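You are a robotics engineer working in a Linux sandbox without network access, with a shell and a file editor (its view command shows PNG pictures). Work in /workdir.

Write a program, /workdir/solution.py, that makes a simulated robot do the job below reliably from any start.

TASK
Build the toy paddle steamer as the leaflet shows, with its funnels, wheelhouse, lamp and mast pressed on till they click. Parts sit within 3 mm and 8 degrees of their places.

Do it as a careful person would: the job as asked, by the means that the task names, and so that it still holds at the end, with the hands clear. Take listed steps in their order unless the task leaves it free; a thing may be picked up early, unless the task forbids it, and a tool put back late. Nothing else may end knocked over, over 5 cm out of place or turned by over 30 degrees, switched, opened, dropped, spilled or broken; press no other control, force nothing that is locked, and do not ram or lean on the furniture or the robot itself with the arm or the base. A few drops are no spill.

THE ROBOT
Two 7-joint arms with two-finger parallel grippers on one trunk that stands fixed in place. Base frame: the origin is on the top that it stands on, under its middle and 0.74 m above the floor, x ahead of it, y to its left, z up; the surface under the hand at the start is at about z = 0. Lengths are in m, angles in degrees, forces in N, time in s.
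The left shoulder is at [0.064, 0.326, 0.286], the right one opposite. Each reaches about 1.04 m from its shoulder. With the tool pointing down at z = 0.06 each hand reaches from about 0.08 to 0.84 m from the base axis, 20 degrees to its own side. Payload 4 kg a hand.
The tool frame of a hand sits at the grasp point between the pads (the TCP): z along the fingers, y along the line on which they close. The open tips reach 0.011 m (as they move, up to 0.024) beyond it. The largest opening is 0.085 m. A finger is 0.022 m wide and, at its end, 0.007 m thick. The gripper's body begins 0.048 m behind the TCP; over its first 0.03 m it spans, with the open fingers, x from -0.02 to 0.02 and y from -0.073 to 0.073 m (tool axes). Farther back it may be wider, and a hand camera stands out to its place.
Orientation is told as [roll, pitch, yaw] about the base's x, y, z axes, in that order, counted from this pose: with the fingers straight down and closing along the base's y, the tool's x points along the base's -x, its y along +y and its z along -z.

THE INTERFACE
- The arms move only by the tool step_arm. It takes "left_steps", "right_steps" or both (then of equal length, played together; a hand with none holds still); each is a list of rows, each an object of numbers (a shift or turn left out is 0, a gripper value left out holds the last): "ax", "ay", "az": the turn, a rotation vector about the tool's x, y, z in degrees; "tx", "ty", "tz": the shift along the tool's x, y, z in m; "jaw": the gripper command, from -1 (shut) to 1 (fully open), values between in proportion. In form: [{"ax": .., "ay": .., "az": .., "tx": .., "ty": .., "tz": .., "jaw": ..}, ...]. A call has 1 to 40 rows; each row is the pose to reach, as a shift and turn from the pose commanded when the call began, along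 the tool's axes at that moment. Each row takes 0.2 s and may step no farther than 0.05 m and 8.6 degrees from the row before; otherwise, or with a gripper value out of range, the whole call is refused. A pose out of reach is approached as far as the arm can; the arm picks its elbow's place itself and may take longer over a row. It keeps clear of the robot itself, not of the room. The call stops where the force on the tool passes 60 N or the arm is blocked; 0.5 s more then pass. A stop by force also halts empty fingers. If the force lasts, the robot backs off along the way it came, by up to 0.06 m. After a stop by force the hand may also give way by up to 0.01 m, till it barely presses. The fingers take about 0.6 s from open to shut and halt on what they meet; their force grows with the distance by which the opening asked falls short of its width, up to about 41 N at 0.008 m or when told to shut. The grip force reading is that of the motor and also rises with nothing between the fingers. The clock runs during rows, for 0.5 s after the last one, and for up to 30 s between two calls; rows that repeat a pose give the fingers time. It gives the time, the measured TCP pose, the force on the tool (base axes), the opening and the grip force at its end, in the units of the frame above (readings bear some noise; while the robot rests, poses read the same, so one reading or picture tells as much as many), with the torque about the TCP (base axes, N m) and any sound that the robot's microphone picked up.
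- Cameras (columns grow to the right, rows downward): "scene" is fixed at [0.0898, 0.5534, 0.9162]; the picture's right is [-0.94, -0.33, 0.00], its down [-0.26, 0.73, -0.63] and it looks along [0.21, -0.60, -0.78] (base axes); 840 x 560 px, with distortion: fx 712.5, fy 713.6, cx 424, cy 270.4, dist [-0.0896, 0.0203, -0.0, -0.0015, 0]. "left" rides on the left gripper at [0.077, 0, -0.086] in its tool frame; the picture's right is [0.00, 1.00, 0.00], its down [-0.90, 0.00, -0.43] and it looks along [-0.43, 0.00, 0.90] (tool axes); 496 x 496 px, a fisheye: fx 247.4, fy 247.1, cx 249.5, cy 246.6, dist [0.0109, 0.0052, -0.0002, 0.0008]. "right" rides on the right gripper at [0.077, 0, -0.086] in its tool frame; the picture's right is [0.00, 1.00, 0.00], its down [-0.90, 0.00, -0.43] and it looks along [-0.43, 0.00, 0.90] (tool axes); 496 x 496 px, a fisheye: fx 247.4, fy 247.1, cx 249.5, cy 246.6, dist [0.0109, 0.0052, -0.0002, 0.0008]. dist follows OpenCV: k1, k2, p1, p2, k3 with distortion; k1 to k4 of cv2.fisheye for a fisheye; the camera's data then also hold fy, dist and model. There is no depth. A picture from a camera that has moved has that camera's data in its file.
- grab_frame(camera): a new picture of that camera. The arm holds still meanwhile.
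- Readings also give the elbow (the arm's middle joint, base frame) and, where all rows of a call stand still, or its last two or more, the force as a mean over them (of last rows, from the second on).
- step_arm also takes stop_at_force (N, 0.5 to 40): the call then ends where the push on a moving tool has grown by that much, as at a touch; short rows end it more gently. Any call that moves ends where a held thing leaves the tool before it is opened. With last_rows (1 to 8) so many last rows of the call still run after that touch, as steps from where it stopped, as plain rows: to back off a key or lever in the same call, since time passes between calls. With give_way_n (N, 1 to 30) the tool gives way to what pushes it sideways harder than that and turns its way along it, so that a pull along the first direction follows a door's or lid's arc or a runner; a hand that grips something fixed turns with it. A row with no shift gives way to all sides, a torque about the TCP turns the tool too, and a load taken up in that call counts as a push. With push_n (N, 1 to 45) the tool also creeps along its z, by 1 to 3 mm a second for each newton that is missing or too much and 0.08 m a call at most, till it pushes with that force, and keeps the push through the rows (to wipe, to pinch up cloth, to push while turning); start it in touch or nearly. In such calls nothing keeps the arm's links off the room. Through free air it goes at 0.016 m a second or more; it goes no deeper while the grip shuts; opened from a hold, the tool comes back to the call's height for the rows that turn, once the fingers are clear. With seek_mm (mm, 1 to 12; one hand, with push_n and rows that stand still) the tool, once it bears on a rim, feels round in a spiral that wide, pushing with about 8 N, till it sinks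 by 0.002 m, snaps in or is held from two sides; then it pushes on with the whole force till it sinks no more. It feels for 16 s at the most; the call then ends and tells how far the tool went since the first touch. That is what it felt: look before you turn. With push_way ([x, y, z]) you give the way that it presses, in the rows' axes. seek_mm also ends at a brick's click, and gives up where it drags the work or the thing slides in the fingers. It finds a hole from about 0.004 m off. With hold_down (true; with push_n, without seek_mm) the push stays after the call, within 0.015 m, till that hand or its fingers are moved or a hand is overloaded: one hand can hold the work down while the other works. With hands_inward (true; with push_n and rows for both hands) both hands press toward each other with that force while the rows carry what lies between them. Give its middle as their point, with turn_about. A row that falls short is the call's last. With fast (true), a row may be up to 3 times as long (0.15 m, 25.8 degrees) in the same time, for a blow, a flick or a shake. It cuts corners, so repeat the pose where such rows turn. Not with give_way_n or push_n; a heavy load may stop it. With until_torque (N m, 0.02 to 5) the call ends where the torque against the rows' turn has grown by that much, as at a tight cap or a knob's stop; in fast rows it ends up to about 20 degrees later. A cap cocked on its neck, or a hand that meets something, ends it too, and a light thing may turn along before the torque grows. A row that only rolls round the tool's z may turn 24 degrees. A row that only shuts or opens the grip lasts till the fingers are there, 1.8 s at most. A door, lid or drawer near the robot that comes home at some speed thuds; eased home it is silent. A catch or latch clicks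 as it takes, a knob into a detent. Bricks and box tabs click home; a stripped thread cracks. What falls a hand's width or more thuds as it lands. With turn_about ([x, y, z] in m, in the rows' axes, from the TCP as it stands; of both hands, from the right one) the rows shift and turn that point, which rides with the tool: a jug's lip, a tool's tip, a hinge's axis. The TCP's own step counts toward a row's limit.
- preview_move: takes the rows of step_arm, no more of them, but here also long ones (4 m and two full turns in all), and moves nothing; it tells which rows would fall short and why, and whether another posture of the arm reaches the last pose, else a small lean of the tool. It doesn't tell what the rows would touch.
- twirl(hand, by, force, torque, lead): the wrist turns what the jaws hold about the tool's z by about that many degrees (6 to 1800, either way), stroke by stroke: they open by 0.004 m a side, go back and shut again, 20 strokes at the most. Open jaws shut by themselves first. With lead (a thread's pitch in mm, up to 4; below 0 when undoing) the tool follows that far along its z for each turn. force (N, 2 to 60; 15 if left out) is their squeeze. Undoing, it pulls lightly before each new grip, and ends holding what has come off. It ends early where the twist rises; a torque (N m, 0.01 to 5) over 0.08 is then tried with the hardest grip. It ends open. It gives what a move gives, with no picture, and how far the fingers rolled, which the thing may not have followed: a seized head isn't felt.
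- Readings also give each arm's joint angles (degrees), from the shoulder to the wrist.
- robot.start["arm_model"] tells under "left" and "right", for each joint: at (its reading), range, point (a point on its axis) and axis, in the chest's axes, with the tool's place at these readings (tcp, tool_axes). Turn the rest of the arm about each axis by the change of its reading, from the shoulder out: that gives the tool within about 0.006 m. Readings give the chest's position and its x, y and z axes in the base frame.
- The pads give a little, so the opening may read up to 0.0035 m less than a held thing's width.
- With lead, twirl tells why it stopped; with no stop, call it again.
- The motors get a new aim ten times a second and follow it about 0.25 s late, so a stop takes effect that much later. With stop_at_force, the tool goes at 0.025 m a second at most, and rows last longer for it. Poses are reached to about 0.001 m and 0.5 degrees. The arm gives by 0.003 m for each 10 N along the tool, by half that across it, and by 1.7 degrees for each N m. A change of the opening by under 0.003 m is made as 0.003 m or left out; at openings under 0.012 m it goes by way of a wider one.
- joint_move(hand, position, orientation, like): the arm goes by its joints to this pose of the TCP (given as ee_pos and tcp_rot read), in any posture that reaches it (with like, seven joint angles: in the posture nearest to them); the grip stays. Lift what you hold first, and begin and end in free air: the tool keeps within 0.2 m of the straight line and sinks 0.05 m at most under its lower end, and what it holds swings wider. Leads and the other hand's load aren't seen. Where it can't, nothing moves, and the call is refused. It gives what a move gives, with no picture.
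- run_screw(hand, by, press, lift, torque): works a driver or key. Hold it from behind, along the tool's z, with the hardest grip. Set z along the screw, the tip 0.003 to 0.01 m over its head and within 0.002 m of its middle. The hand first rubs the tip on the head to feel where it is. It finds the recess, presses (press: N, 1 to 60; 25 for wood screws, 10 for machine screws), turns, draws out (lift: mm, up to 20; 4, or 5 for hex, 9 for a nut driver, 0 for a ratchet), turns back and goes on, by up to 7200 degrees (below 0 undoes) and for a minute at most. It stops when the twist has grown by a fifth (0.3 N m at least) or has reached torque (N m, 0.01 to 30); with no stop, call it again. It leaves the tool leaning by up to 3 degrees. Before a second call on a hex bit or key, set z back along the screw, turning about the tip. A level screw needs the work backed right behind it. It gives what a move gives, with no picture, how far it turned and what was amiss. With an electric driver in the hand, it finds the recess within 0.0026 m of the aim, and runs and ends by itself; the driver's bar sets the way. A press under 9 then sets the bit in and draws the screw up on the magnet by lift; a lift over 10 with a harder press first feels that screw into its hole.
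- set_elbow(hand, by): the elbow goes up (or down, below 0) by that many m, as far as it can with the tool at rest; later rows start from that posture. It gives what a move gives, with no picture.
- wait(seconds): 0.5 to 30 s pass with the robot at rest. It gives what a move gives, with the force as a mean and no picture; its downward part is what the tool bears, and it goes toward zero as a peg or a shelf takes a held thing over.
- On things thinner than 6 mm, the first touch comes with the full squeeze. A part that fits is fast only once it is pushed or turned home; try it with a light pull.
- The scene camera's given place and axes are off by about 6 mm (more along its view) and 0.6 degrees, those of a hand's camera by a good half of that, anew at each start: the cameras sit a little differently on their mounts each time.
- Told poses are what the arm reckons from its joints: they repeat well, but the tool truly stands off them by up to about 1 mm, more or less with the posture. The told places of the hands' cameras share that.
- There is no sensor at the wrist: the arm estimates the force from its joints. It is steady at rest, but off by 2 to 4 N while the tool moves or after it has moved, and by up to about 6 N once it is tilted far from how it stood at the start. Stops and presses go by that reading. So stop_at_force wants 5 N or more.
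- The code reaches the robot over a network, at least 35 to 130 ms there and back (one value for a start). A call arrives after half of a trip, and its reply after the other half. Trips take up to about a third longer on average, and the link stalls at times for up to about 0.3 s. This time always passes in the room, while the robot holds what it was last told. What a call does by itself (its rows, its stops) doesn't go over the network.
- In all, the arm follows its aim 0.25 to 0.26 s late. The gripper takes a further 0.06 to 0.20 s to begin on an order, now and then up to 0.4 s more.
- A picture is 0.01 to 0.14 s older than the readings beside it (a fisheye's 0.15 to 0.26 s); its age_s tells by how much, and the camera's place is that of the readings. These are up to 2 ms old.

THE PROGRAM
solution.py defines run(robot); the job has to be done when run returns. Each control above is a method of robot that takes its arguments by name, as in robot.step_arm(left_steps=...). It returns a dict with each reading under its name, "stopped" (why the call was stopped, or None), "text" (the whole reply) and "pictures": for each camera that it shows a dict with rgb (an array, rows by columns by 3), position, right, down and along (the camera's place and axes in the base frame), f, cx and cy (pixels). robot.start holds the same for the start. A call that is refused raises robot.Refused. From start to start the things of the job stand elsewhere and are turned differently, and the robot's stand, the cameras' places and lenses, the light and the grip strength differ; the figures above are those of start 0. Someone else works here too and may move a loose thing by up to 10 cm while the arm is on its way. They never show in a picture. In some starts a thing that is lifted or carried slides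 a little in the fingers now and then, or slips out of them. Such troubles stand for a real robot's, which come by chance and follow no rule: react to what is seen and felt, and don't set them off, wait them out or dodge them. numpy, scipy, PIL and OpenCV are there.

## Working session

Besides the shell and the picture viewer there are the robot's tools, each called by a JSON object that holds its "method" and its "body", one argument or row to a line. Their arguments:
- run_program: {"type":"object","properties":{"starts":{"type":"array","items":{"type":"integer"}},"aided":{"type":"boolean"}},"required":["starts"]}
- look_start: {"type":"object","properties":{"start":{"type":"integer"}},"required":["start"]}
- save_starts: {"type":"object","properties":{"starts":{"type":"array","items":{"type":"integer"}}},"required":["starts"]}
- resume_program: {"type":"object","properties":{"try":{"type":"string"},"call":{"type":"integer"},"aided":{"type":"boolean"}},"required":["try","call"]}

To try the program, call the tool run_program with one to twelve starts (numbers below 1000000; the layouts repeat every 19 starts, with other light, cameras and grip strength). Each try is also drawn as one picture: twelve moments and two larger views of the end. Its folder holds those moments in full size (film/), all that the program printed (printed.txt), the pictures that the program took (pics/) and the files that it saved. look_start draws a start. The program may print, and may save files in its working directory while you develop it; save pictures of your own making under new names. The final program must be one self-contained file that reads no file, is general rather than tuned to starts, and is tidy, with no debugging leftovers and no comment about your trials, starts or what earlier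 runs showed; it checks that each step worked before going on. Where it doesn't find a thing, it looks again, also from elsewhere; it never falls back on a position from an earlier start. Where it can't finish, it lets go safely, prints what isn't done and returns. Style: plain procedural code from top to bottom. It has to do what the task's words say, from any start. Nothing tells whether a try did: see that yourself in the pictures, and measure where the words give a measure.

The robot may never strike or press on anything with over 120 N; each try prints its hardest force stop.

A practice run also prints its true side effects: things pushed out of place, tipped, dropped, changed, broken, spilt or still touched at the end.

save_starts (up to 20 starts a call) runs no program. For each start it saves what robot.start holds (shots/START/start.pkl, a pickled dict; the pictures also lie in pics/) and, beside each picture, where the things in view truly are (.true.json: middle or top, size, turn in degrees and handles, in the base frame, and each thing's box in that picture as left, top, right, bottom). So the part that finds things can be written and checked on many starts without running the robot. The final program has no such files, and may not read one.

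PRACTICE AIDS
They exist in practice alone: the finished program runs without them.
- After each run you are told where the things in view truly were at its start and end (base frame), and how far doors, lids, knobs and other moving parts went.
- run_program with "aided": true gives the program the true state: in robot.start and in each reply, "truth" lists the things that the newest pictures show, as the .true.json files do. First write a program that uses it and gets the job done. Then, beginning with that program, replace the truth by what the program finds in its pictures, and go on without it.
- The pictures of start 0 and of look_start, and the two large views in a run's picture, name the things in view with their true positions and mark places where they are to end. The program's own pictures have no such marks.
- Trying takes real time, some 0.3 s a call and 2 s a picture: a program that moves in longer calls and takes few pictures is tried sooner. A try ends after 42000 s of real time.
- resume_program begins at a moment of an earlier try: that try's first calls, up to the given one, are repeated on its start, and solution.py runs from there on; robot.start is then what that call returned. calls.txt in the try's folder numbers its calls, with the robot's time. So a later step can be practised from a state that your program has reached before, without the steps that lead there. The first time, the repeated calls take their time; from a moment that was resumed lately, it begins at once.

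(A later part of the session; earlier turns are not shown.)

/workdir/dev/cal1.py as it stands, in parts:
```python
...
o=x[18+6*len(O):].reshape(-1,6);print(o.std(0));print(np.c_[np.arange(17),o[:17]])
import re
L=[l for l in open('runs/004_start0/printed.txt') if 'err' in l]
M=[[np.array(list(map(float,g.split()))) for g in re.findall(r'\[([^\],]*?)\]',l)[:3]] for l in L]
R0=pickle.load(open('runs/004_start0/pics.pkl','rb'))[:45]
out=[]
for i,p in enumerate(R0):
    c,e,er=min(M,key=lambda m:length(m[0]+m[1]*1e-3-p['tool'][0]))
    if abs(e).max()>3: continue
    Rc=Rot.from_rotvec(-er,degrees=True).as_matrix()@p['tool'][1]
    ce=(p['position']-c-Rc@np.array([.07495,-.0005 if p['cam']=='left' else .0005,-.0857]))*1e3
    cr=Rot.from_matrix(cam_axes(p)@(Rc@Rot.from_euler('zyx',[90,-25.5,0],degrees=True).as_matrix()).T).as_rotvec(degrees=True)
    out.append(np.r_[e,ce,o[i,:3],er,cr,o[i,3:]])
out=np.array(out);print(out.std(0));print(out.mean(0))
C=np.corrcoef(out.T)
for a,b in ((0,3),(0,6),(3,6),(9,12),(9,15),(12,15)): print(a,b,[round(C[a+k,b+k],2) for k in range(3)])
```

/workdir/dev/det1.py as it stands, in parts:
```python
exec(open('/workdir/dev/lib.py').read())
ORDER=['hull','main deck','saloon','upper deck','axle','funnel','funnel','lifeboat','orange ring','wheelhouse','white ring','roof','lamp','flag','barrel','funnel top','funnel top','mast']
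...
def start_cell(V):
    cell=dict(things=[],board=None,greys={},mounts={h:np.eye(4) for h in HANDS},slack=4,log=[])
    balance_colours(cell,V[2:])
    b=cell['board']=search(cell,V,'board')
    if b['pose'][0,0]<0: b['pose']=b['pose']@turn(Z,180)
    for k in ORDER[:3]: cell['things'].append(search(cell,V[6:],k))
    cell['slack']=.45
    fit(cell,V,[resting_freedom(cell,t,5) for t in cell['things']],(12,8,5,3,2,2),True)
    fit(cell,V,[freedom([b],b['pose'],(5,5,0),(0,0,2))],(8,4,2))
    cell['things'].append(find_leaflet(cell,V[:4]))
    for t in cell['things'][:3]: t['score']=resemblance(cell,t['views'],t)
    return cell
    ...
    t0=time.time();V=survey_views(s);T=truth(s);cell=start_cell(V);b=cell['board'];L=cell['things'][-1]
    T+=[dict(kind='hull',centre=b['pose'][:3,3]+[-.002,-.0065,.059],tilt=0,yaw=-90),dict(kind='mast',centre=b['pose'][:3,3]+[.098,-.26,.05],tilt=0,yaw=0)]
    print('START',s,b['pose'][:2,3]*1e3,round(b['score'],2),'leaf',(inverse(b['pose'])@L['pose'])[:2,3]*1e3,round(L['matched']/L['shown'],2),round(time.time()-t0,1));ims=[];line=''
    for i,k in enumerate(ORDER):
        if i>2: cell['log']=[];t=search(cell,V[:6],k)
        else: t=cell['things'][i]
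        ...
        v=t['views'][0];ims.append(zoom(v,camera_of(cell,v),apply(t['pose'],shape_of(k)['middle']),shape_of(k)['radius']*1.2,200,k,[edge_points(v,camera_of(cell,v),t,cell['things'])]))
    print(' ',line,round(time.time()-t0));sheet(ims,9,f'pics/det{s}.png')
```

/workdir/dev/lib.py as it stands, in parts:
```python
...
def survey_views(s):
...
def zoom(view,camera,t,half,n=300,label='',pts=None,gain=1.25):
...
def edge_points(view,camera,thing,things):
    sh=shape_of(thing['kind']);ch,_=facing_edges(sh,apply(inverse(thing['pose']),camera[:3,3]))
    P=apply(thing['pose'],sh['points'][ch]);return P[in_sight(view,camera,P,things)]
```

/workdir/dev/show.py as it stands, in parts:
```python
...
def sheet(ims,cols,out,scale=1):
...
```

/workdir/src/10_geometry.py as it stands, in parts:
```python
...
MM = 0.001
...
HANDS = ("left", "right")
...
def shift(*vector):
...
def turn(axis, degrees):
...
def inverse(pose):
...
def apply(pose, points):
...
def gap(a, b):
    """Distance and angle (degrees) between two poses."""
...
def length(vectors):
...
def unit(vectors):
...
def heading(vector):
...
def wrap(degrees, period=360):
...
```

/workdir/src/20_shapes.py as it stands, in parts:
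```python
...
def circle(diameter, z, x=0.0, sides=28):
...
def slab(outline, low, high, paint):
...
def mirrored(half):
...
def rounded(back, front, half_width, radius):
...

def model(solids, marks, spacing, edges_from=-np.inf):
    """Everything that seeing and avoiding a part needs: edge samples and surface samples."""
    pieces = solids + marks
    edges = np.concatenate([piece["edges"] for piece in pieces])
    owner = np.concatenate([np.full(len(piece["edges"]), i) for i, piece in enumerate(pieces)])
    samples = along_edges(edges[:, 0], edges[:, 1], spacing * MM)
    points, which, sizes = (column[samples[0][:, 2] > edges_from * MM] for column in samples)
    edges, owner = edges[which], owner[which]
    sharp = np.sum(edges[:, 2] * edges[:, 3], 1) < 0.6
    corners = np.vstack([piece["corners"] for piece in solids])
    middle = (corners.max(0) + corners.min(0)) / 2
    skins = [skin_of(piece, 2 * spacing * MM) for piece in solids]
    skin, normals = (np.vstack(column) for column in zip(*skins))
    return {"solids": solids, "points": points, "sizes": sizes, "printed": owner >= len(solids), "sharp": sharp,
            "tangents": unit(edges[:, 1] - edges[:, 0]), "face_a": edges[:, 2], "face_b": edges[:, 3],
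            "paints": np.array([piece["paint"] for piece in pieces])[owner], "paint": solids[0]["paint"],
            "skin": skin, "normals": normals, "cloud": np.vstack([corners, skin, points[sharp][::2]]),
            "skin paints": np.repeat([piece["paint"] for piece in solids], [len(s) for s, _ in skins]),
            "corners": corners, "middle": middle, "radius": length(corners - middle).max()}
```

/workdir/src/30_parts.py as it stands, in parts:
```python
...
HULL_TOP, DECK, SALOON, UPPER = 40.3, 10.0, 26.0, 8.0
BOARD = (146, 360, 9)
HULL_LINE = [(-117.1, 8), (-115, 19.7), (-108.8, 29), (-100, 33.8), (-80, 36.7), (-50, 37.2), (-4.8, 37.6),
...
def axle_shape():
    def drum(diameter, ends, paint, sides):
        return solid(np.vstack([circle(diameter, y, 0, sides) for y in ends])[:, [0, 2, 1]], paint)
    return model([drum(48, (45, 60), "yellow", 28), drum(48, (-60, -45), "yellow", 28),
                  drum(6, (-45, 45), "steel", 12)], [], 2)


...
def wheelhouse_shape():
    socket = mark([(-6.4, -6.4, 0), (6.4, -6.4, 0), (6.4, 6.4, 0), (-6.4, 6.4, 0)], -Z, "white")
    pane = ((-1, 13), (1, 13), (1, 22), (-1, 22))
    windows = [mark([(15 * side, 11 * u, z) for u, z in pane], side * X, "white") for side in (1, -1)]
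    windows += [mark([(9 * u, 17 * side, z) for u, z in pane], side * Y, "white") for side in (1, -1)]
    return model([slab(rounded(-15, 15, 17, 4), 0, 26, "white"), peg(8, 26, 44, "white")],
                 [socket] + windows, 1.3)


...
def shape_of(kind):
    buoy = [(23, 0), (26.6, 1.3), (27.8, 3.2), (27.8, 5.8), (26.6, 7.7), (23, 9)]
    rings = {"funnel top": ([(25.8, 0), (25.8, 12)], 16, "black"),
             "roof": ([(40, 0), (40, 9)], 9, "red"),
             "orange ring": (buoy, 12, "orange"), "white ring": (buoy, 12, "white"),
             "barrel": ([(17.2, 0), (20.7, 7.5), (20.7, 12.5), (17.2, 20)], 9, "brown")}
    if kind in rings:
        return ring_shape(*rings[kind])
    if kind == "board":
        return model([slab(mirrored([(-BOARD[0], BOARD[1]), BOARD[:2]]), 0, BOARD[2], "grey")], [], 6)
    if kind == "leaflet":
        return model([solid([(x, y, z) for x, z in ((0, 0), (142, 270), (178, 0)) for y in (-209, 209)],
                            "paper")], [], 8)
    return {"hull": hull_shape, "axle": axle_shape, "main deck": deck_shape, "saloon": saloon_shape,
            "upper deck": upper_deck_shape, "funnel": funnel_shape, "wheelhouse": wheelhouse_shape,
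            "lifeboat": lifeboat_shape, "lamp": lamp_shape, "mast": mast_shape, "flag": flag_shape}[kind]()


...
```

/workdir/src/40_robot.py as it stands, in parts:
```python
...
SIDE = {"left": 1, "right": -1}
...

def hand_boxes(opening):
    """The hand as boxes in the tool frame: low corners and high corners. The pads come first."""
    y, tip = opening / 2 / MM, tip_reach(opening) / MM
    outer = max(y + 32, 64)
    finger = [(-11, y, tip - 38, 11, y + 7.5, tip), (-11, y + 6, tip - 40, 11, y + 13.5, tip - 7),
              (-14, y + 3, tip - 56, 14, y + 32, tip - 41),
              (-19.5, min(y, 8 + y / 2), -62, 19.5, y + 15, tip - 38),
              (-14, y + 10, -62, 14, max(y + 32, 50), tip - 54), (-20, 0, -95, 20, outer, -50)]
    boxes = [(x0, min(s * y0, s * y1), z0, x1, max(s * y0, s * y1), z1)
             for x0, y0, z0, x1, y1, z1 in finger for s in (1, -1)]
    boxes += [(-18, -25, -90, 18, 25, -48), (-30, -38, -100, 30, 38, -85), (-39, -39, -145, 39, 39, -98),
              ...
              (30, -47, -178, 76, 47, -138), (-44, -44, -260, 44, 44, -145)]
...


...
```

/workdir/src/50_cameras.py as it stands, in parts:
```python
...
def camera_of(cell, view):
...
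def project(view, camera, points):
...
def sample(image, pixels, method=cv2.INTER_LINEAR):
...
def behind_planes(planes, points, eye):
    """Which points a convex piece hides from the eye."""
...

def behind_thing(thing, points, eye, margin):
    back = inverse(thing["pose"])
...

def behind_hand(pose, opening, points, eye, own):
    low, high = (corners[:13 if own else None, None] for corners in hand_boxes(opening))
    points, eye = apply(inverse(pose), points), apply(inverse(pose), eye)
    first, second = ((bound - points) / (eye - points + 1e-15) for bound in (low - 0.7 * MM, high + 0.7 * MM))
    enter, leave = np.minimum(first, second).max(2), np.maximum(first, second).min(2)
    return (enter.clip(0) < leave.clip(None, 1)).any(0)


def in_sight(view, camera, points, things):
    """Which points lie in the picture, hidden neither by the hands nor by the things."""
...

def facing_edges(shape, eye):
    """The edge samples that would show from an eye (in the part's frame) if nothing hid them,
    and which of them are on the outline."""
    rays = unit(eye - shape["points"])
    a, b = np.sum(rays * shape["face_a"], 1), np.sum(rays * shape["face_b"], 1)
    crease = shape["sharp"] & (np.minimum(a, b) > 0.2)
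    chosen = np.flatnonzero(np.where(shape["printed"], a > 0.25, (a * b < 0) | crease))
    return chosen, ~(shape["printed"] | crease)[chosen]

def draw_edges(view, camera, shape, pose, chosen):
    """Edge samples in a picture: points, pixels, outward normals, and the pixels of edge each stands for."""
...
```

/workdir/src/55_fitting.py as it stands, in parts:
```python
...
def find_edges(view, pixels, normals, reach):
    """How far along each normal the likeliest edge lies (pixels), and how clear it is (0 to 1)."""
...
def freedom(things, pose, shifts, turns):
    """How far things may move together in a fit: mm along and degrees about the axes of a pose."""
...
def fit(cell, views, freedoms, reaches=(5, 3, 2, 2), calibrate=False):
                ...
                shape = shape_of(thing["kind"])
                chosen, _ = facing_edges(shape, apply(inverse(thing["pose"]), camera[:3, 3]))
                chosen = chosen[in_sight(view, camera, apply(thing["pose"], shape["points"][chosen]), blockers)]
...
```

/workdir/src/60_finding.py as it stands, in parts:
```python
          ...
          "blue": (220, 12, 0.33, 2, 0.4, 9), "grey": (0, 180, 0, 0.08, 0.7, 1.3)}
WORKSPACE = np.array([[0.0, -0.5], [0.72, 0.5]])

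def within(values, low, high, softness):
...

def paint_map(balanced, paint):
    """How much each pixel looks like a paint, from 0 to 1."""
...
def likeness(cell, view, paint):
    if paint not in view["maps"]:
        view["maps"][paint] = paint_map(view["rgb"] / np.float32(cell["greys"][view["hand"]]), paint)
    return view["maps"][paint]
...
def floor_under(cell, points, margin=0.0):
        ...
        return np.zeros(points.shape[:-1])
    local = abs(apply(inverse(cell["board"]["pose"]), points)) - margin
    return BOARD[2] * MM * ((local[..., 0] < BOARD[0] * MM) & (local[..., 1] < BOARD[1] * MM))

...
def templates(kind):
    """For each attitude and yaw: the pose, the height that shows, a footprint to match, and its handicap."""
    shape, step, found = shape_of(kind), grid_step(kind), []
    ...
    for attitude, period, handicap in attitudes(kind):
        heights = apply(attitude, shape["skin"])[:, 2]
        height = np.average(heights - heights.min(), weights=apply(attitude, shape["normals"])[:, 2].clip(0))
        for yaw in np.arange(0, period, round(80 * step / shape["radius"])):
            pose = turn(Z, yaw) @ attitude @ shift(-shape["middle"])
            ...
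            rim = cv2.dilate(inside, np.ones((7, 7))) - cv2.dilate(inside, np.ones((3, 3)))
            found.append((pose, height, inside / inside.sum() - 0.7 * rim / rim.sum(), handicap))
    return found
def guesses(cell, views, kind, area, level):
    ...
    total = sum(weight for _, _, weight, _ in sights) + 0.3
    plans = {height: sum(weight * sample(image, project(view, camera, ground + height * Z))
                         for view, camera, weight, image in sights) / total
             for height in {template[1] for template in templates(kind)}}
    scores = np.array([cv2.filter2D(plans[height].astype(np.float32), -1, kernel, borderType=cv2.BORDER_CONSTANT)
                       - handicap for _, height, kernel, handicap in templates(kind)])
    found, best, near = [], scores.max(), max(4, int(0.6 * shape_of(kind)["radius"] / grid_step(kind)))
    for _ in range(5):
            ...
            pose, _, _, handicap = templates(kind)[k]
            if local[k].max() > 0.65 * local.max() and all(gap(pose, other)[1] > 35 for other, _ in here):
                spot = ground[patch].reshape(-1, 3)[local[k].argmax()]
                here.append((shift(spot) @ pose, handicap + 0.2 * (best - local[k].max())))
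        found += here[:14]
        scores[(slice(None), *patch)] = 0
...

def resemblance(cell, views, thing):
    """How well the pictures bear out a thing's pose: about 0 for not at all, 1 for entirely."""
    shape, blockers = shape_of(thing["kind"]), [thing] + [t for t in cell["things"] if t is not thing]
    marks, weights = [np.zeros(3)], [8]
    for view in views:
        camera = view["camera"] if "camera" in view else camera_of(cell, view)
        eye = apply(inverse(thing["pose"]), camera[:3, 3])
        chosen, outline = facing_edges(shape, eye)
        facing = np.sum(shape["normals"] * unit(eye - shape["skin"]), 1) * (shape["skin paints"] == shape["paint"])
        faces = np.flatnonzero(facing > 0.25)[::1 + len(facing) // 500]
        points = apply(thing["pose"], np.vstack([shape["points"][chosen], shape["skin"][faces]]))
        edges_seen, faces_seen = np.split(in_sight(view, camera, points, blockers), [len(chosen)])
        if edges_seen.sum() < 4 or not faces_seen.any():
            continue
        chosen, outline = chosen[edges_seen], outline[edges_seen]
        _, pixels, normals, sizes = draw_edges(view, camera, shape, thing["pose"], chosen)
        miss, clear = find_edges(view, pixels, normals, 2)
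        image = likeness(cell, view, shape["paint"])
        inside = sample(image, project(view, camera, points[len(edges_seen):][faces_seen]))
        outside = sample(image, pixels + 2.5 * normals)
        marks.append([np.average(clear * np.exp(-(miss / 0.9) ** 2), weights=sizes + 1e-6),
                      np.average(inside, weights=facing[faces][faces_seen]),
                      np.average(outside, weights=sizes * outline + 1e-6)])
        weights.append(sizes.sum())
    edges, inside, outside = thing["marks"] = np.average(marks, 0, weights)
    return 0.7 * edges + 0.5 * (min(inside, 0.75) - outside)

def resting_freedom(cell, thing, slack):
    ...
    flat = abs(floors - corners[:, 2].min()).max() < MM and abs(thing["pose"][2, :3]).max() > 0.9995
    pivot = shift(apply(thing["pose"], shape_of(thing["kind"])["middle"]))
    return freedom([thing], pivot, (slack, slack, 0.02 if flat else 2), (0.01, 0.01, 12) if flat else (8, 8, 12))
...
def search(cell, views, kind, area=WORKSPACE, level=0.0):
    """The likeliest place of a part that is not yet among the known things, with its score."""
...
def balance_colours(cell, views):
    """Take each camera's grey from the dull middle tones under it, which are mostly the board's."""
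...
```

View /workdir/pics/a.png

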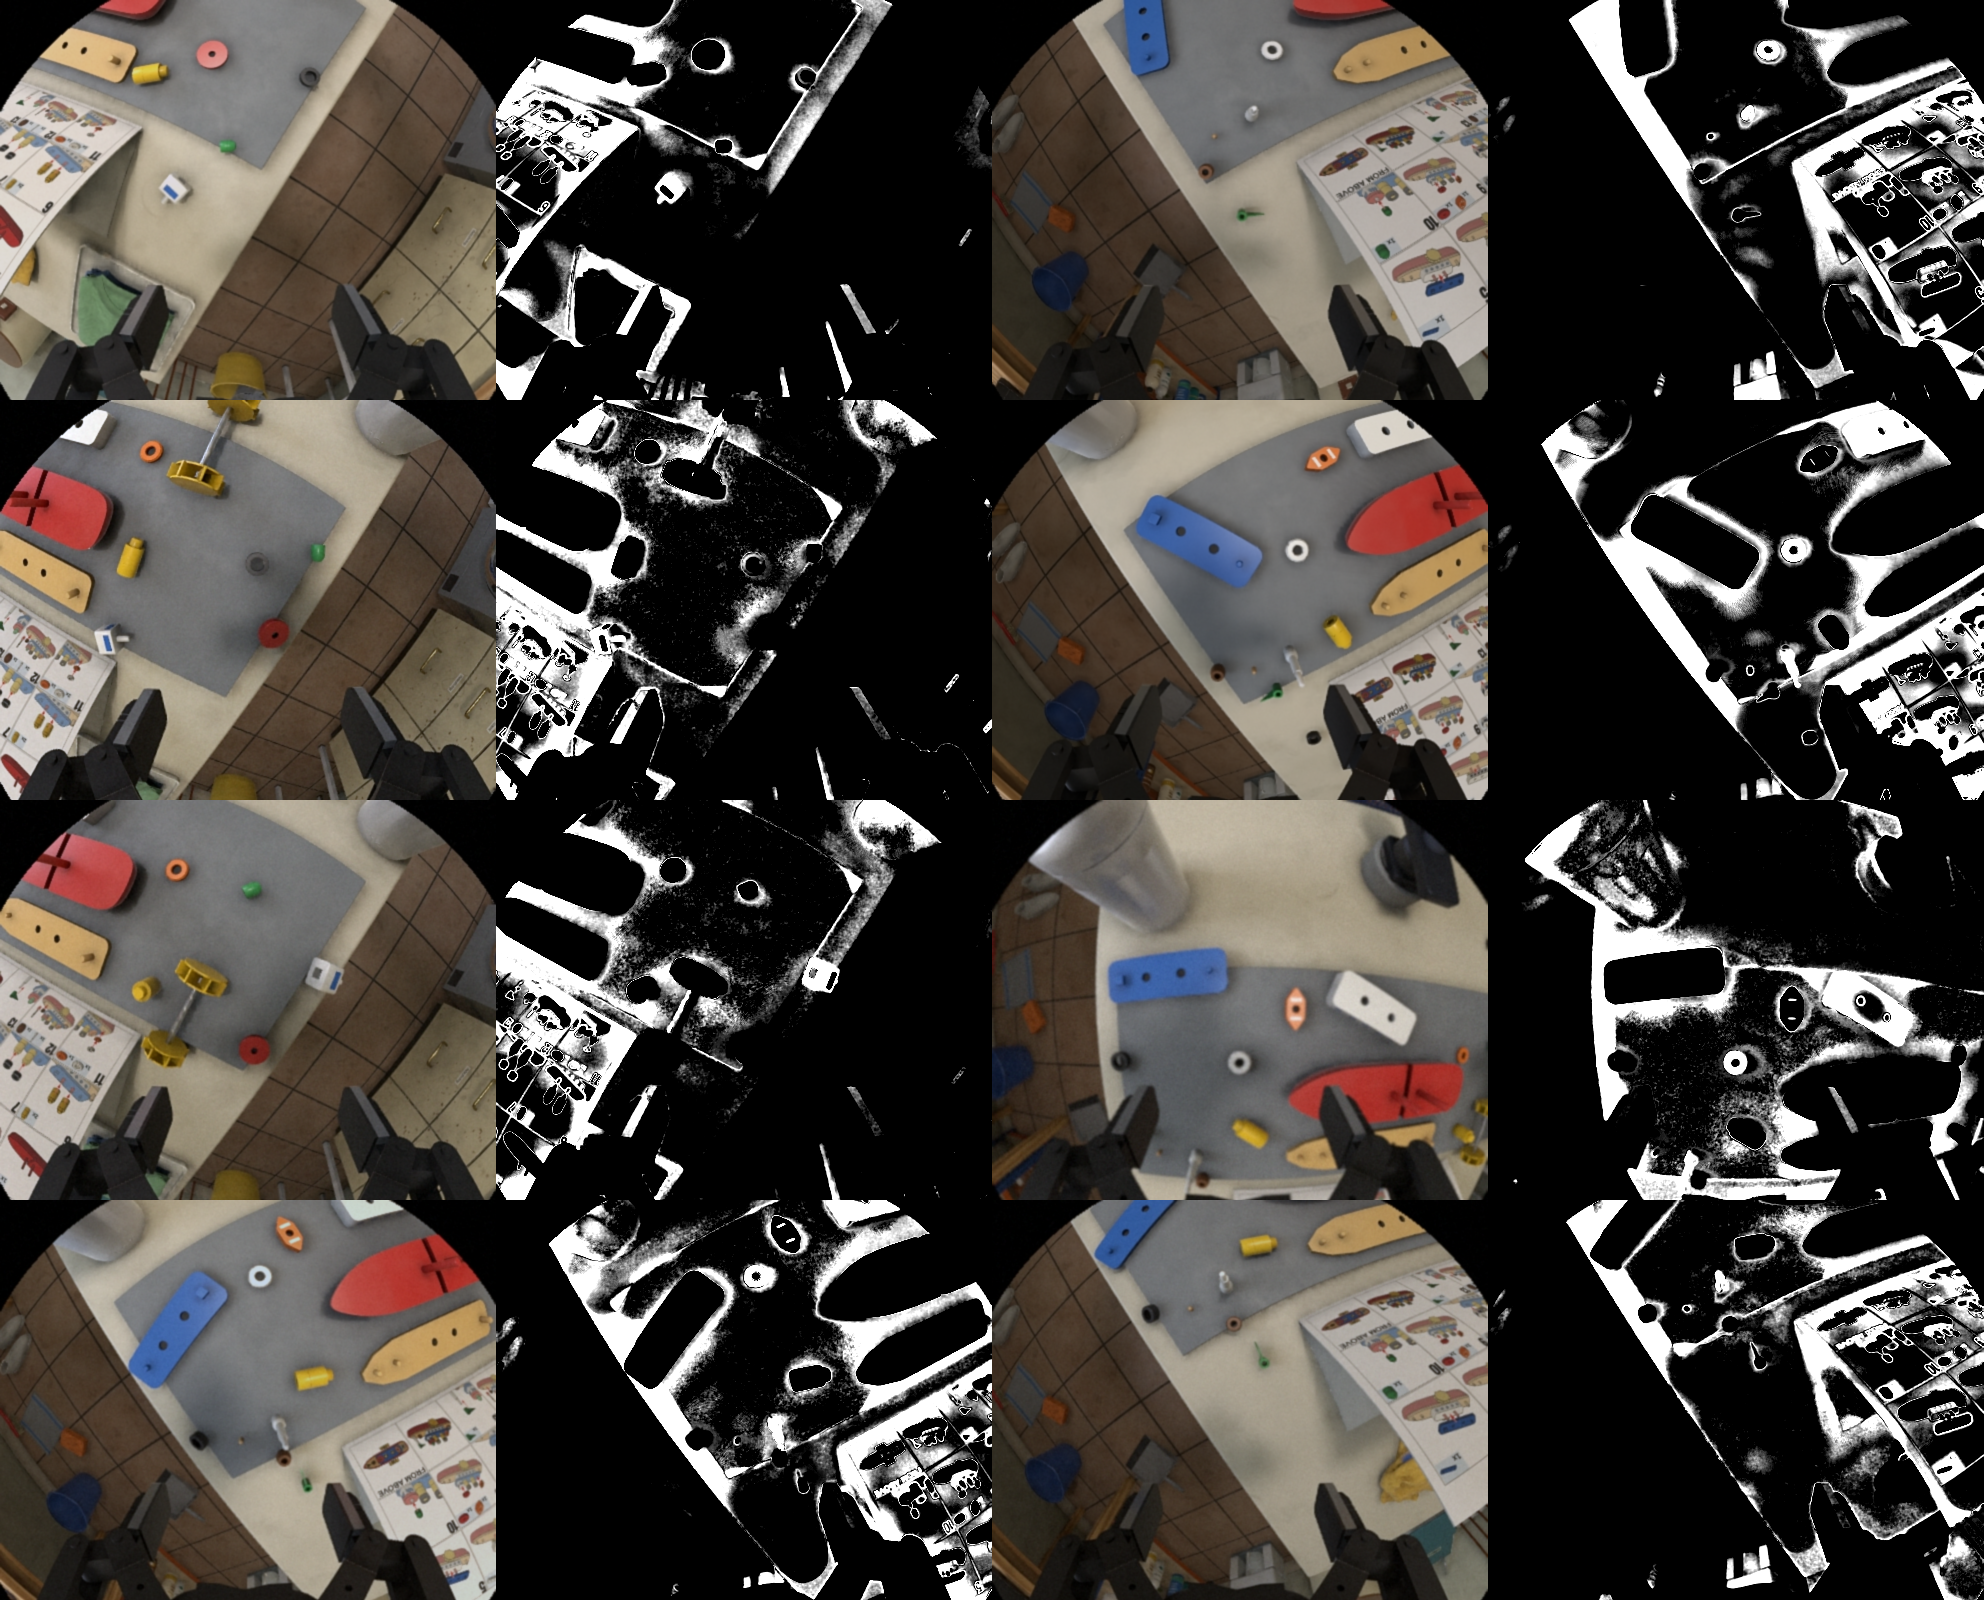

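```bash
cd /workdir; python3 - <<'E'
import re
def sub(f,*pairs):
    s=open(f).read()
    for a,b in zip(pairs[::2],pairs[1::2]):
        assert a in s,(f,a)
        s=s.replace(a,b)
    open(f,'w').write(s)
def func(f,name,new):
    s=open(f).read();a=s.index('def '+name+'(');m=re.search(r'\n\n\n',s[a:]);open(f,'w').write(s[:a]+new.strip('\n')+s[a+m.start():])
open('dev/ed.py','w').write('''import re
def sub(f,*pairs):
    import glob;f=glob.glob('/workdir/src/'+f+'*')[0] if len(f)<4 else f
    s=open(f).read()
    for a,b in zip(pairs[::2],pairs[1::2]):
        assert a in s,(f,a)
        s=s.replace(a,b)
    open(f,'w').write(s)
def func(name,new):
    import glob
    f=[f for f in glob.glob('/workdir/src/*.py') if '\\ndef '+name+'(' in open(f).read()];assert len(f)==1,(name,f);f=f[0]
    s=open(f).read();a=s.index('\\ndef '+name+'(')+1;m=re.search(r'\\n\\n\\n|\\n*\\Z',s[a:])
    open(f,'w').write(s[:a]+new.strip('\\n')+s[a+m.start():] if new else s[:a]+s[a+m.end():])
''')
exec(open('dev/ed.py').read())
sub('20','def model(solids, marks, spacing, edges_from=-np.inf):\n    """Everything that seeing and avoiding a part needs: edge samples and surface samples."""','def model(solids, marks, spacing, edges_from=-np.inf, bulk=()):\n    """Edge samples to see a part by, and surface samples to avoid it by. Bulk is only avoided."""',
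 'corners = np.vstack([piece["corners"] for piece in solids])','corners = np.vstack([piece["corners"] for piece in [*solids, *bulk]])')
sub('30','drum(6, (-45, 45), "steel", 12)], [], 2)','drum(6, (-45, 45), "steel", 12)], [], 2,\n                 bulk=[drum(56, (y - 3, y + 3), "yellow", 40) for y in (-57, -48, 48, 57)])',
 'slab(rounded(-15, 15, 17, 4), 0, 26, "white"), peg(8, 26, 44, "white")','slab(rounded(-15, 15, 17, 4), 0, 26, "glazed"), peg(8, 26, 44, "glazed")',
 '''    if kind == "leaflet":''','''    if kind == "rim":
        return model([slab(mirrored([(-300, 130), (0, 130)]), 0, BOARD[2], "grey")], [], 6, edges_from=8)
    if kind == "leaflet":''','BOARD = (146,','BOARD = (150,')
sub('40','def hand_boxes(opening):','@lru_cache(maxsize=200)\ndef hand_boxes(opening):')
func('behind_thing','''
def grazing(rays, line, radius):
    """Which rays from an eye pass through a ball at the end of a line from it."""
    return np.flatnonzero(line @ line - (rays @ line).clip(0) ** 2 < radius ** 2)


def behind_thing(thing, points, eye, margin):
    back = inverse(thing["pose"])
    points, eye = apply(back, points), apply(back, eye)
    rays = unit(points - eye)
    hidden = np.zeros(len(points), bool)
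    for piece in shape_of(thing["kind"])["solids"]:
        close = grazing(rays, piece["middle"] - eye, piece["radius"] + 2 * MM)
        if len(close):
            hidden[close] |= behind_planes(piece["planes"] - [0, 0, 0, margin], points[close], eye)
    return hidden
''')
func('behind_hand','''
def behind_hand(pose, opening, points, eye, own):
    """Which points a hand hides. From its own camera, only the fingers and the palm are in the way."""
    low, high = (corners.T[:, :13 if own else None, None] for corners in hand_boxes(opening))
    points, eye = (apply(inverse(pose), np.atleast_2d(given)).T[:, None] for given in (points, eye))
    first, second = ((bound - points) / (eye - points + 1e-15) for bound in (low - 0.7 * MM, high + 0.7 * MM))
    enter, leave = np.minimum(first, second).max(0), np.maximum(first, second).min(0)
    return (enter.clip(0) < leave.clip(None, 1)).any(0)
''')
func('in_sight','''
def centre_of(thing):
    return apply(thing["pose"], shape_of(thing["kind"])["middle"])


def in_sight(view, camera, points, things):
    """Which points lie in the picture, hidden neither by the hands nor by the things."""
    pixels, eye = project(view, camera, points) - view["centre"], camera[:3, 3]
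    seen, rays = (length(pixels) < 252) & (abs(pixels).max(1) < 240), unit(points - eye)
    for hand, (pose, opening) in view["hands"].items():
        if len(grazing(rays, apply(pose, -0.12 * Z) - eye, 0.16)):
            seen[seen] = ~behind_hand(pose, opening, points[seen], eye, hand == view["hand"])
    for thing in things:
        close = grazing(rays, centre_of(thing) - eye, shape_of(thing["kind"])["radius"])
        if len(close):
            seen[close] &= ~behind_thing(thing, points[close], eye, -0.3 * MM)
    return seen
''')
func('facing_edges','''
def facing_edges(shape, eye):
    """The edge samples that would show from an eye (in the part's frame) if nothing hid them."""
    rays = unit(eye - shape["points"])
    a, b = np.sum(rays * shape["face_a"], 1), np.sum(rays * shape["face_b"], 1)
    crease = shape["sharp"] & (np.minimum(a, b) > 0.2)
    return np.flatnonzero(np.where(shape["printed"], a > 0.25, (a * b < 0) | crease))
''')
sub('55','chosen, _ = facing_edges','chosen = facing_edges')
sub('dev/lib.py','ch,_=facing_edges','ch=facing_edges')
func('paint_map','''
def paint_map(cell, view, paint):
    """How much each pixel looks like a paint, from 0 to 1. Black and white go by what lies behind them."""
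    hue, tint, bright = cv2.split(cv2.cvtColor(view["rgb"] / cell["greys"][view["hand"]], cv2.COLOR_RGB2HSV))
    if paint == "glazed":
        return np.maximum(likeness(cell, view, "white"), cv2.dilate(likeness(cell, view, "blue"), None))
    if paint in PAINTS:
        middle, tolerance, *ranges = PAINTS[paint]
        return (within(wrap(hue - middle), -tolerance, tolerance, 3) * within(tint, *ranges[:2], 0.1)
                * within(bright, *ranges[2:], 0.2))
    outline = shape_of("board")["points"] * np.r_[cell["board"]["half"] / BOARD[:2] / MM, 1]
    pixels = project(view, camera_of(cell, view), apply(cell["board"]["pose"], outline))
    on_board = cv2.fillConvexPoly(np.zeros_like(bright), cv2.convexHull(pixels.round().astype(np.int32)), 1)
    ratio = bright / cv2.blur(TABLE_BRIGHTNESS - (TABLE_BRIGHTNESS - 1) * on_board, (3, 3))
    contrast = ratio * 100 / cv2.medianBlur(np.where(tint < 0.25, ratio * 100, 100).clip(60, 140).astype("uint8"), 61)
    if paint == "black":
        return within(tint * bright, 0, 0.12, 0.08) * within(contrast, 0, 0.6, 0.25) * within(tint, 0, 0.3, 0.15)
    return np.where(on_board > 0, within(tint, 0, 0.15, 0.05) * within(contrast, 1.2, 9, 0.12),
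                    within(tint, 0, 0.07 + 0.05 * within(contrast, 0, 0.8, 0.1), 0.04) * within(bright, 1, 9, 0.2))
''')
sub('60','paint_map(view["rgb"] / np.float32(cell["greys"][view["hand"]]), paint)','paint_map(cell, view, paint)','WORKSPACE = ','TABLE_BRIGHTNESS = 1.7\nWORKSPACE = ',
'''    local = abs(apply(inverse(cell["board"]["pose"]), points)) - margin
    return BOARD[2] * MM * ((local[..., 0] < BOARD[0] * MM) & (local[..., 1] < BOARD[1] * MM))''','''    inside = abs(apply(inverse(cell["board"]["pose"]), points)[..., :2]) < cell["board"]["half"] + margin
    return BOARD[2] * MM * (inside[..., 0] & inside[..., 1])''',
'''        heights = apply(attitude, shape["skin"])[:, 2]
        height = np.average(heights - heights.min(), weights=apply(attitude, shape["normals"])[:, 2].clip(0))
''','''        skin = apply(attitude, shape["skin"])
        size = np.ptp(skin, axis=0)
        heights = (np.average(skin[:, 2] - skin[:, 2].min(), weights=apply(attitude, shape["normals"])[:, 2].clip(0)),)
        if size[2] > 1.2 * size.min():
            heights = tuple(size[2] * np.array([0.2, 0.5, 0.8]))
''','found.append((pose, height, inside','found.append((pose, heights, inside','the height that shows','the heights that show',
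'''    plans = {height: sum(weight * sample(image, project(view, camera, ground + height * Z))
                         for view, camera, weight, image in sights) / total
             for height in''','''    plans = {heights: sum(weight * sample(image, project(view, camera, ground + height * Z))
                          for view, camera, weight, image in sights for height in heights) / total / len(heights)
             for heights in''','plans[height]','plans[heights]','for _, height, kernel','for _, heights, kernel','gap(pose, other)[1] > 35','gap(pose, other)[1] > 25','here[:14]','here[:20 if local.max() > 0.8 * best else 6]',
'pivot = shift(apply(thing["pose"], shape_of(thing["kind"])["middle"]))','pivot = shift(centre_of(thing))')
func('resemblance','''
def resemblance(cell, views, thing):
    """How well the pictures bear out a thing's pose: about 0 for not at all, 1 for entirely."""
    shape, blockers = shape_of(thing["kind"]), [thing] + [t for t in cell["things"] if t is not thing]
    sums = np.array([0, 0, 0, 8.0])
    for view in views:
        camera = view["camera"]
        eye = apply(inverse(thing["pose"]), camera[:3, 3])
        chosen = facing_edges(shape, eye)
        facing = np.sum(shape["normals"] * unit(eye - shape["skin"]), 1) * (shape["skin paints"] == shape["paint"])
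        faces = np.flatnonzero(facing > 0.25)[::1 + len(facing) // 500]
        spots = apply(thing["pose"], np.vstack([shape["points"][chosen], shape["skin"][faces]]))
        edges_seen, faces_seen = np.split(in_sight(view, camera, spots, blockers), [len(chosen)])
        if edges_seen.sum() < 4 or not faces_seen.any():
            continue
        points, pixels, normals, sizes = draw_edges(view, camera, shape, thing["pose"], chosen[edges_seen])
        inner = behind_thing(thing, 2 * points - camera[:3, 3], camera[:3, 3], -0.3 * MM)
        miss, clear = find_edges(view, pixels, normals, 2)
        image, outline = likeness(cell, view, shape["paint"]), sizes * ~inner
        inside = np.average(sample(image, project(view, camera, spots[len(chosen):][faces_seen])),
                            weights=facing[faces][faces_seen])
        sums += [sizes @ (clear * np.exp(-(miss / 0.9) ** 2) - 0.3 * inner), outline.sum() * inside,
                 outline @ sample(image, pixels + 2.5 * normals), outline.sum()]
    edges, inside, outside = thing["marks"] = sums[:3] / sums[3]
    return (0.7 * edges + 0.5 * (min(inside, 0.75) - outside)) * within(inside, 0.35, 1, 0.35)
''')
func('find_leaflet','''
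def trim_board(cell, views):
    """Measure each of the board's four sides."""
    board, sides = cell["board"], []
    for yaw, half in zip((0, 90, 180, 270), np.tile(board["half"], 2)):
        rim = {"kind": "rim", "pose": board["pose"] @ turn(Z, yaw) @ shift(half * X)}
        fit(cell, views, [freedom([rim], rim["pose"], (8, 0, 0), 0)], (12, 8, 4, 2))
        sides.append(gap(rim["pose"], board["pose"])[0])
    ahead, behind = np.reshape(sides, (2, 2))
    board.update(pose=board["pose"] @ shift(*(ahead - behind) / 2, 0), half=(ahead + behind) / 2)


def find_leaflet(cell, views):
    """The leaflet stands somewhere along the board's far side."""
    board = cell["board"]
    tries = [{"kind": "leaflet", "pose": board["pose"] @ shift(board["half"][0] + 0.037, y, 0)}
             for y in np.arange(-0.2, 0.22, 0.012)]
    for leaflet in tries:
        fit(cell, views, [freedom([leaflet], leaflet["pose"], (3, 6, 0), (0, 0, 0.3))], (6, 3, 2))
    return max(tries, key=lambda leaflet: leaflet["matched"] / (leaflet["shown"] + 100))
''')
sub('dev/det1.py',"    for k in ORDER[:3]: cell","    b['half']=np.array(BOARD[:2])*MM\n    for k in ORDER[:3]: cell","(8,4,2))\n","(8,4,2));trim_board(cell,V)\n    for v in V: v['maps']={}\n","search(cell,V[:6],k)","search(cell,V[:8]+V[9:11],k)",
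"b['pose'][:3,3]+[-.002,","b['pose'][:3,3]+[b['half'][0]-.15,","b['pose'][:3,3]+[.098,","b['pose'][:3,3]+[b['half'][0]-.05,","round(b['score'],2),'leaf'","b['half']*1e3,round(b['score'],2),'leaf'",
"print(' ',line,","ims+=[zoom(v,camera_of(cell,v),apply(L['pose'],np.array([.04,.2*SIDE[v['hand']],.06])),.2,200,'',[edge_points(v,camera_of(cell,v),L,cell['things'])]) for v in V[:2]];print(' ',line,","sheet(ims,9,","sheet(ims,10,")
E
export OMP_NUM_THREADS=1; (python3 dev/det1.py 0 1 2 3 4 > /tmp/a.txt &  python3 dev/det1.py 5 6 7 8 9 >/tmp/b.txt; wait); cat /tmp/a.txt /tmp/b.txt | sed 's/np.float64//g;s/array//g'
```

```text
START 0 [ 355.22 -324.83] [150.  355.3] 0.26 leaf [181.95 199.44] 0.21 11.3
  BAD hull [304.1   0.1  -0. ] 1.06 [1.01 0.99 0.05] [((0.26), ([0, 0, 0]))]
  BAD main deck [ 21.8 179.7  -0. ] 1.03 [0.93 0.96 0.  ] [((0.26), ([0, 0, 0]))]
  BAD axle [9.1 0.  2.6] 0.56 [0.43 0.89 0.24] [((0.56), ([9., 0., 3.]))]
  BAD funnel [  89.3   90.  -144.3] 0.52 [0.44 0.71 0.06] [((0.51), ([ 9., -0., -4.]))]
  BAD orange ring [9.9 0.  0. ] 1.01 [0.91 0.9  0.  ] [((1.01), ([10.,  0.,  0.]))]
  BAD wheelhouse [281.3 -90.   73.2] 0.19 [0.06 0.83 0.43] [((0.11), ([280.,  -0., -12.]))]
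  BAD roof [9.6 0.  0. ] 0.78 [0.66 0.9  0.1 ] [((0.78), ([10.,  0.,  0.]))]
  BAD lamp [12.3  0.   4.6] 0.74 [0.61 0.73 0.11] [((0.74), ([12.,  0.,  5.]))]
  BAD mast [639.1  89.    0. ] 0.49 [0.38 0.81 0.25] [((-0.08), ([692.,   0.,   0.]))]
  hull 106/106 main 103/103 salo 99/39 uppe 109/45 axle 56/31 funn 88/52 funn 52/52 life 129/50 oran 101/0 whee 19/19 whit 94/24 roof 78/0 lamp 74/52 flag 80/57 barr 95/20 funn 92/30 funn 92/30 mast 49/49  55
START 1 [355.53 -19.46] [150.   359.84] 0.41 leaf [187.02  97.43] 0.33 11.7
  BAD lamp [  1.    0.  -89.8] 0.96 [0.84 0.89 0.  ] [((0.54), ([ 2.,  0., -4.]))]
  BAD flag [ 1.7  5.3 -1.4] 0.93 [0.8  0.84 0.01] [((0.93), ([ 2.,  5., -1.]))]
  BAD mast [478.3  96.3   0. ] 0.3 [0.26 0.76 0.51] [((0.01), ([221.,   0.,   0.]))]
  hull 117/34 main 110/63 salo 97/35 uppe 115/53 axle 59/26 funn 119/43 funn 102/43 life 135/40 oran 97/41 whee 106/53 whit 96/39 roof 103/0 lamp 96/76 flag 93/82 barr 113/8 funn 107/30 funn 107/30 mast 30/30  53
START 2 [304.33 -19.8 ] [150.   359.26] 0.35 leaf [185.68 136.05] 0.23 11.8
  BAD main deck [ 22.  179.9   0. ] 1.01 [0.9  0.97 0.  ] [((0.16), ([0, 0, 0]))]
  BAD lamp [ 1.   0.  67.8] 0.78 [0.58 0.94 0.  ] [((0.5), ([  3.,  -0., -26.]))]
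  BAD mast [408.5  96.8   0. ] 0.41 [0.31 0.81 0.34] [((0.05), ([326.,   0.,   0.]))]
  hull 114/21 main 101/101 salo 101/41 uppe 111/36 axle 55/28 funn 96/53 funn 89/58 life 125/44 oran 96/0 whee 108/22 whit 98/13 roof 103/0 lamp 78/62 flag 95/69 barr 101/21 funn 84/22 funn 84/22 mast 41/41  40
START 3 [355.42 -20.49] [150.   359.47] 0.77 leaf [185.11 -27.85] 0.42 6.8
  BAD axle [ 2.7  3.6 -2.6] 0.72 [0.62 0.83 0.18] [((0.72), ([ 3.,  4., -3.]))]
  BAD lamp [ 1.1 -0.8 -8.2] 0.98 [0.86 0.89 0.  ] [((0.96), ([ 1., -2., -6.]))]
  BAD mast [155.6  85.    0. ] 0.42 [0.38 0.84 0.44] [((0.11), ([101.,   0.,   0.]))]
  hull 104/29 main 103/68 salo 90/42 uppe 111/53 axle 72/21 funn 102/50 funn 95/50 life 135/42 oran 103/40 whee 101/21 whit 97/40 roof 109/0 lamp 98/70 flag 100/64 barr 116/27 funn 103/30 funn 102/29 mast 42/42  31
START 4 [354.85 -20.79] [150.  359.7] 0.69 leaf [183.45  37.57] 0.37 6.3
  BAD mast [152.4  97.8   0. ] 0.44 [0.43 0.67 0.36] [((-0.05), ([154.,   0.,   0.]))]
  hull 111/31 main 109/55 salo 101/46 uppe 116/57 axle 61/25 funn 107/49 funn 96/49 life 132/43 oran 97/36 whee 121/38 whit 95/24 roof 103/0 lamp 100/69 flag 107/65 barr 107/20 funn 97/26 funn 98/26 mast 44/44  29
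START 5 [305.22 -20.21] [150.   359.57] 0.37 leaf [185.94 111.15] 0.26 11.0
  BAD wheelhouse [  9.3 -82.9   0. ] 0.58 [0.36 0.85 0.09] [((0.42), ([ 6., -8.,  0.]))]
  BAD mast [407.4 103.7   0. ] 0.43 [0.28 0.85 0.26] [((0.09), ([328.,   0.,   0.]))]
  hull 103/19 main 94/51 salo 94/38 uppe 109/50 axle 61/22 funn 97/41 funn 98/52 life 133/43 oran 97/0 whee 58/13 whit 97/32 roof 96/0 lamp 85/57 flag 88/61 barr 116/16 funn 87/20 funn 87/20 mast 43/43  51
START 6 [304.91 238.26] [150.   360.31] 0.44 leaf [185.12  65.46] 0.25 12.0
  BAD hull [258.1   0.2   0. ] 1.1 [1.04 0.99 0.01] [((0.41), ([0, 0, 0]))]
  BAD upper deck [ 10.2 178.5  -0.7] 1.04 [1.02 0.96 0.  ] [((0.87), ([10.,  0., -1.]))]
  BAD funnel [   3.2   -6.8 -173.7] 0.69 [0.51 0.87 0.08] [((0.67), ([10., -0.,  0.]))]
  BAD lifeboat [9.5 0.  8.4] 0.51 [0.39 0.67 0.21] [((0.51), ([10.,  0.,  8.]))]
  BAD wheelhouse [  19.2 -117.     0. ] 0.65 [0.49 0.75 0.1 ] [((0.61), ([  9., -27.,   0.]))]
  BAD white ring [129.8   0.5   0. ] 0.13 [0.03 0.95 0.52] [((0.0), ([103.,   0.,   0.]))]
  BAD lamp [  0.8  -0.  -83. ] 0.92 [0.81 0.94 0.  ] [((0.48), ([ 4.,  0., -7.]))]
  BAD flag [ 9.6  0.  -3.5] 0.59 [0.41 0.69 0.08] [((0.59), ([10.,  0., -3.]))]
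  BAD barrel [9.1 0.  0. ] 0.64 [0.44 0.7  0.03] [((0.64), ([9., 0., 0.]))]
  BAD mast [281.6  90.2   0. ] 0.39 [0.3  0.81 0.35] [((-0.1), ([170.,   0.,   0.]))]
  hull 110/110 main 101/59 salo 94/39 uppe 104/51 axle 61/52 funn 99/51 funn 69/51 life 51/40 oran 98/0 whee 65/51 whit 13/13 roof 106/0 lamp 92/41 flag 59/41 barr 64/12 funn 98/11 funn 98/11 mast 39/39  56
START 7 [355.   -19.67] [150.   359.91] 0.61 leaf [187.87 -20.03] 0.52 11.2
  BAD wheelhouse [  18.5   -0.1 -165.5] 0.66 [0.58 0.7  0.18] [((0.37), ([ 1., -3., -8.]))]
  BAD lamp [ 0.6 -1.  89.2] 0.94 [0.81 0.93 0.  ] [((0.59), ([ 3.,  9., -1.]))]
  hull 110/28 main 106/47 salo 110/47 uppe 119/53 axle 56/20 funn 100/49 funn 96/49 life 129/36 oran 101/0 whee 66/39 whit 94/19 roof 102/0 lamp 94/64 flag 89/67 barr 121/16 funn 90/30 funn 91/30 mast 80/41  41
START 8 [305.08 -20.21] [150.   359.81] 0.56 leaf [188.28 100.64] 0.39 6.8
  BAD lamp [ 0.5  0.  91.2] 0.9 [0.75 0.92 0.  ] [((0.55), ([ 5., -0.,  0.]))]
  BAD funnel top [ 9.8 49.4  0. ] 0.52 [0.47 0.76 0.24] [((0.29), ([ 13., -27.,   0.]))]
  BAD mast [366.6  94.2   0. ] 0.62 [0.56 0.79 0.26] [((0.13), ([257.,   0.,   0.]))]
  hull 105/29 main 100/37 salo 101/27 uppe 109/55 axle 60/32 funn 101/66 funn 93/66 life 118/43 oran 92/0 whee 104/45 whit 95/21 roof 103/0 lamp 90/71 flag 89/71 barr 107/24 funn 88/22 funn 52/25 mast 62/62  30
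START 9 [304.38 -20.15] [150.   359.44] 0.7 leaf [183.58  14.84] 0.41 6.0
  BAD mast [390.4  98.8   0. ] 0.41 [0.15 0.75 0.13] [((0.09), ([124.,   0.,   0.]))]
  hull 109/42 main 110/62 salo 102/49 uppe 113/53 axle 60/22 funn 93/57 funn 92/57 life 117/36 oran 100/0 whee 123/32 whit 93/8 roof 106/0 lamp 95/64 flag 92/64 barr 112/15 funn 95/9 funn 95/9 mast 41/41  30
```

```bash
cd /workdir; python3 - <<'E'
exec(open('dev/ed.py').read())
func('trim_board','')
sub('60','board["half"][0] + 0.037','BOARD[0] * MM + 0.037','< cell["board"]["half"] + margin','< np.multiply(BOARD[:2], MM) + margin','''    outline = shape_of("board")["points"] * np.r_[cell["board"]["half"] / BOARD[:2] / MM, 1]
''','','apply(cell["board"]["pose"], outline)','apply(cell["board"]["pose"], shape_of("board")["points"])','    found, best, near =','    cell["plans"] = plans, scores.max(0)\n    found, best, near =')
sub('dev/det1.py',';trim_board(cell,V)','')
E
cat > dev/dbg.py <<'E'
__name__='x';exec(open('/workdir/dev/det1.py').read())
ims=[]
def g(a): return np.repeat(cv2.resize((np.clip(a,0,1)*255).astype('uint8'),(480,346))[...,None],3,2)
for s in (0,6):
    V=survey_views(s);cell=dict(things=[],board=None,greys={},mounts={h:np.eye(4) for h in HANDS},slack=4,log=[])
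    balance_colours(cell,V[2:]);b=search(cell,V,'board');ims+=[g(p) for p in cell['plans'][0].values()]+[g(cell['plans'][1])]
    for t in cell['log']: print(t['pose'][:2,3],heading(t['pose'][:3,0]),t['score'],t['marks'])
for s in (2,9):
    V=survey_views(s);cell=start_cell(V);cell['log']=[];L=cell['things'][-1]
    search(cell,V,'mast');ims+=[g(p) for p in cell['plans'][0].values()]+[g(cell['plans'][1])]
    for v in V[:4]+V[8:9]:
        im=np.clip(v['rgb']*1.1,0,255).astype('uint8')
        for u in project(v,v['camera'],edge_points(v,v['camera'],L,cell['things'])): cv2.circle(im,(int(u[0]+.5),int(u[1]+.5)),1,(0,255,255))
        ims.append(im[:346])
sheet(ims,4,'pics/a.png')
E
python3 dev/dbg.py
```

```text
[ 0.37 -0.03] 3.4365886779694748 0.25662761401087686 [0.17 0.55 0.28]
[ 0.37 -0.03] 177.55831761284153 0.221924614847862 [0.19 0.53 0.36]
[ 0.35 -0.31] 177.10700323638224 0.11373255423205009 [0.09 0.48 0.27]
[ 0.36 -0.31] 0.6482814134941982 0.260269507408346 [0.24 0.46 0.17]
[ 0.31 -0.28] 123.41082660051258 0.07552437468597437 [0.06 0.4  0.22]
[ 0.53 -0.29] 75.50022174519319 0.1652732059297996 [0.05 0.51 0.14]
[ 0.43 -0.29] 48.21214251299775 0.1398945509319777 [0.05 0.46 0.15]
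[0.25 0.24] 63.7820062442108 0.06427572003270399 [0.07 0.4  0.26]
[0.37 0.22] 176.59604305477015 0.14620630671731416 [0.11 0.46 0.21]
[0.35 0.22] 3.808959444492302 0.1502194014755289 [0.14 0.43 0.21]
[0.41 0.24] 136.40993817823153 0.10723699184239482 [0.09 0.4  0.2 ]
[0.21 0.36] 36.47228869027867 0.039564189766903096 [0.06 0.41 0.29]
[0.45 0.22] 104.11142882828658 0.16989129492187544 [0.07 0.5  0.14]
[0.55 0.22] 98.40403580531259 0.20214791033509222 [0.08 0.54 0.14]
[0.51 0.3 ] 127.87341089613938 0.11050233329946169 [0.08 0.43 0.19]
[0.53 0.22] 71.77792631859961 0.10730754073554905 [0.1  0.39 0.17]
[ 0.31 -0.01] 1.16044971416799 0.40624480681412306 [0.26 0.58 0.13]
[ 0.32 -0.01] 177.44108315697875 0.25031459900811026 [0.16 0.52 0.24]
[0.31 0.26] 3.389092147602642 0.12227069827861192 [0.14 0.43 0.27]
[0.31 0.24] 179.7542235245695 0.43742259389271565 [0.4  0.54 0.13]
[0.19 0.24] 63.38296661416484 0.11374725398260793 [0.09 0.48 0.27]
[0.19 0.34] 32.540569891510046 0.0833897743772776 [0.08 0.48 0.32]
[0.29 0.24] 147.9809220332693 0.14096375130599986 [0.07 0.48 0.18]
[0.47 0.24] 103.84437600627616 0.14847045207659992 [0.07 0.46 0.15]
[ 0.25 -0.26] 123.37803349922687 0.10006992475386597 [0.06 0.46 0.23]
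[ 0.33 -0.3 ] 4.741928896052999 0.1381308006918222 [0.09 0.45 0.19]
[ 0.35 -0.26] 93.97813358655802 0.11560229408924916 [0.03 0.47 0.17]
[ 0.3 -0.3] 179.27604307465668 0.18366532007989844 [0.15 0.46 0.19]
[ 0.29 -0.27] 30.60415086147825 0.14472786546407737 [0.06 0.5  0.17]
[ 0.43 -0.27] 59.92457208189985 0.08244290553748396 [0.07 0.46 0.26]
```

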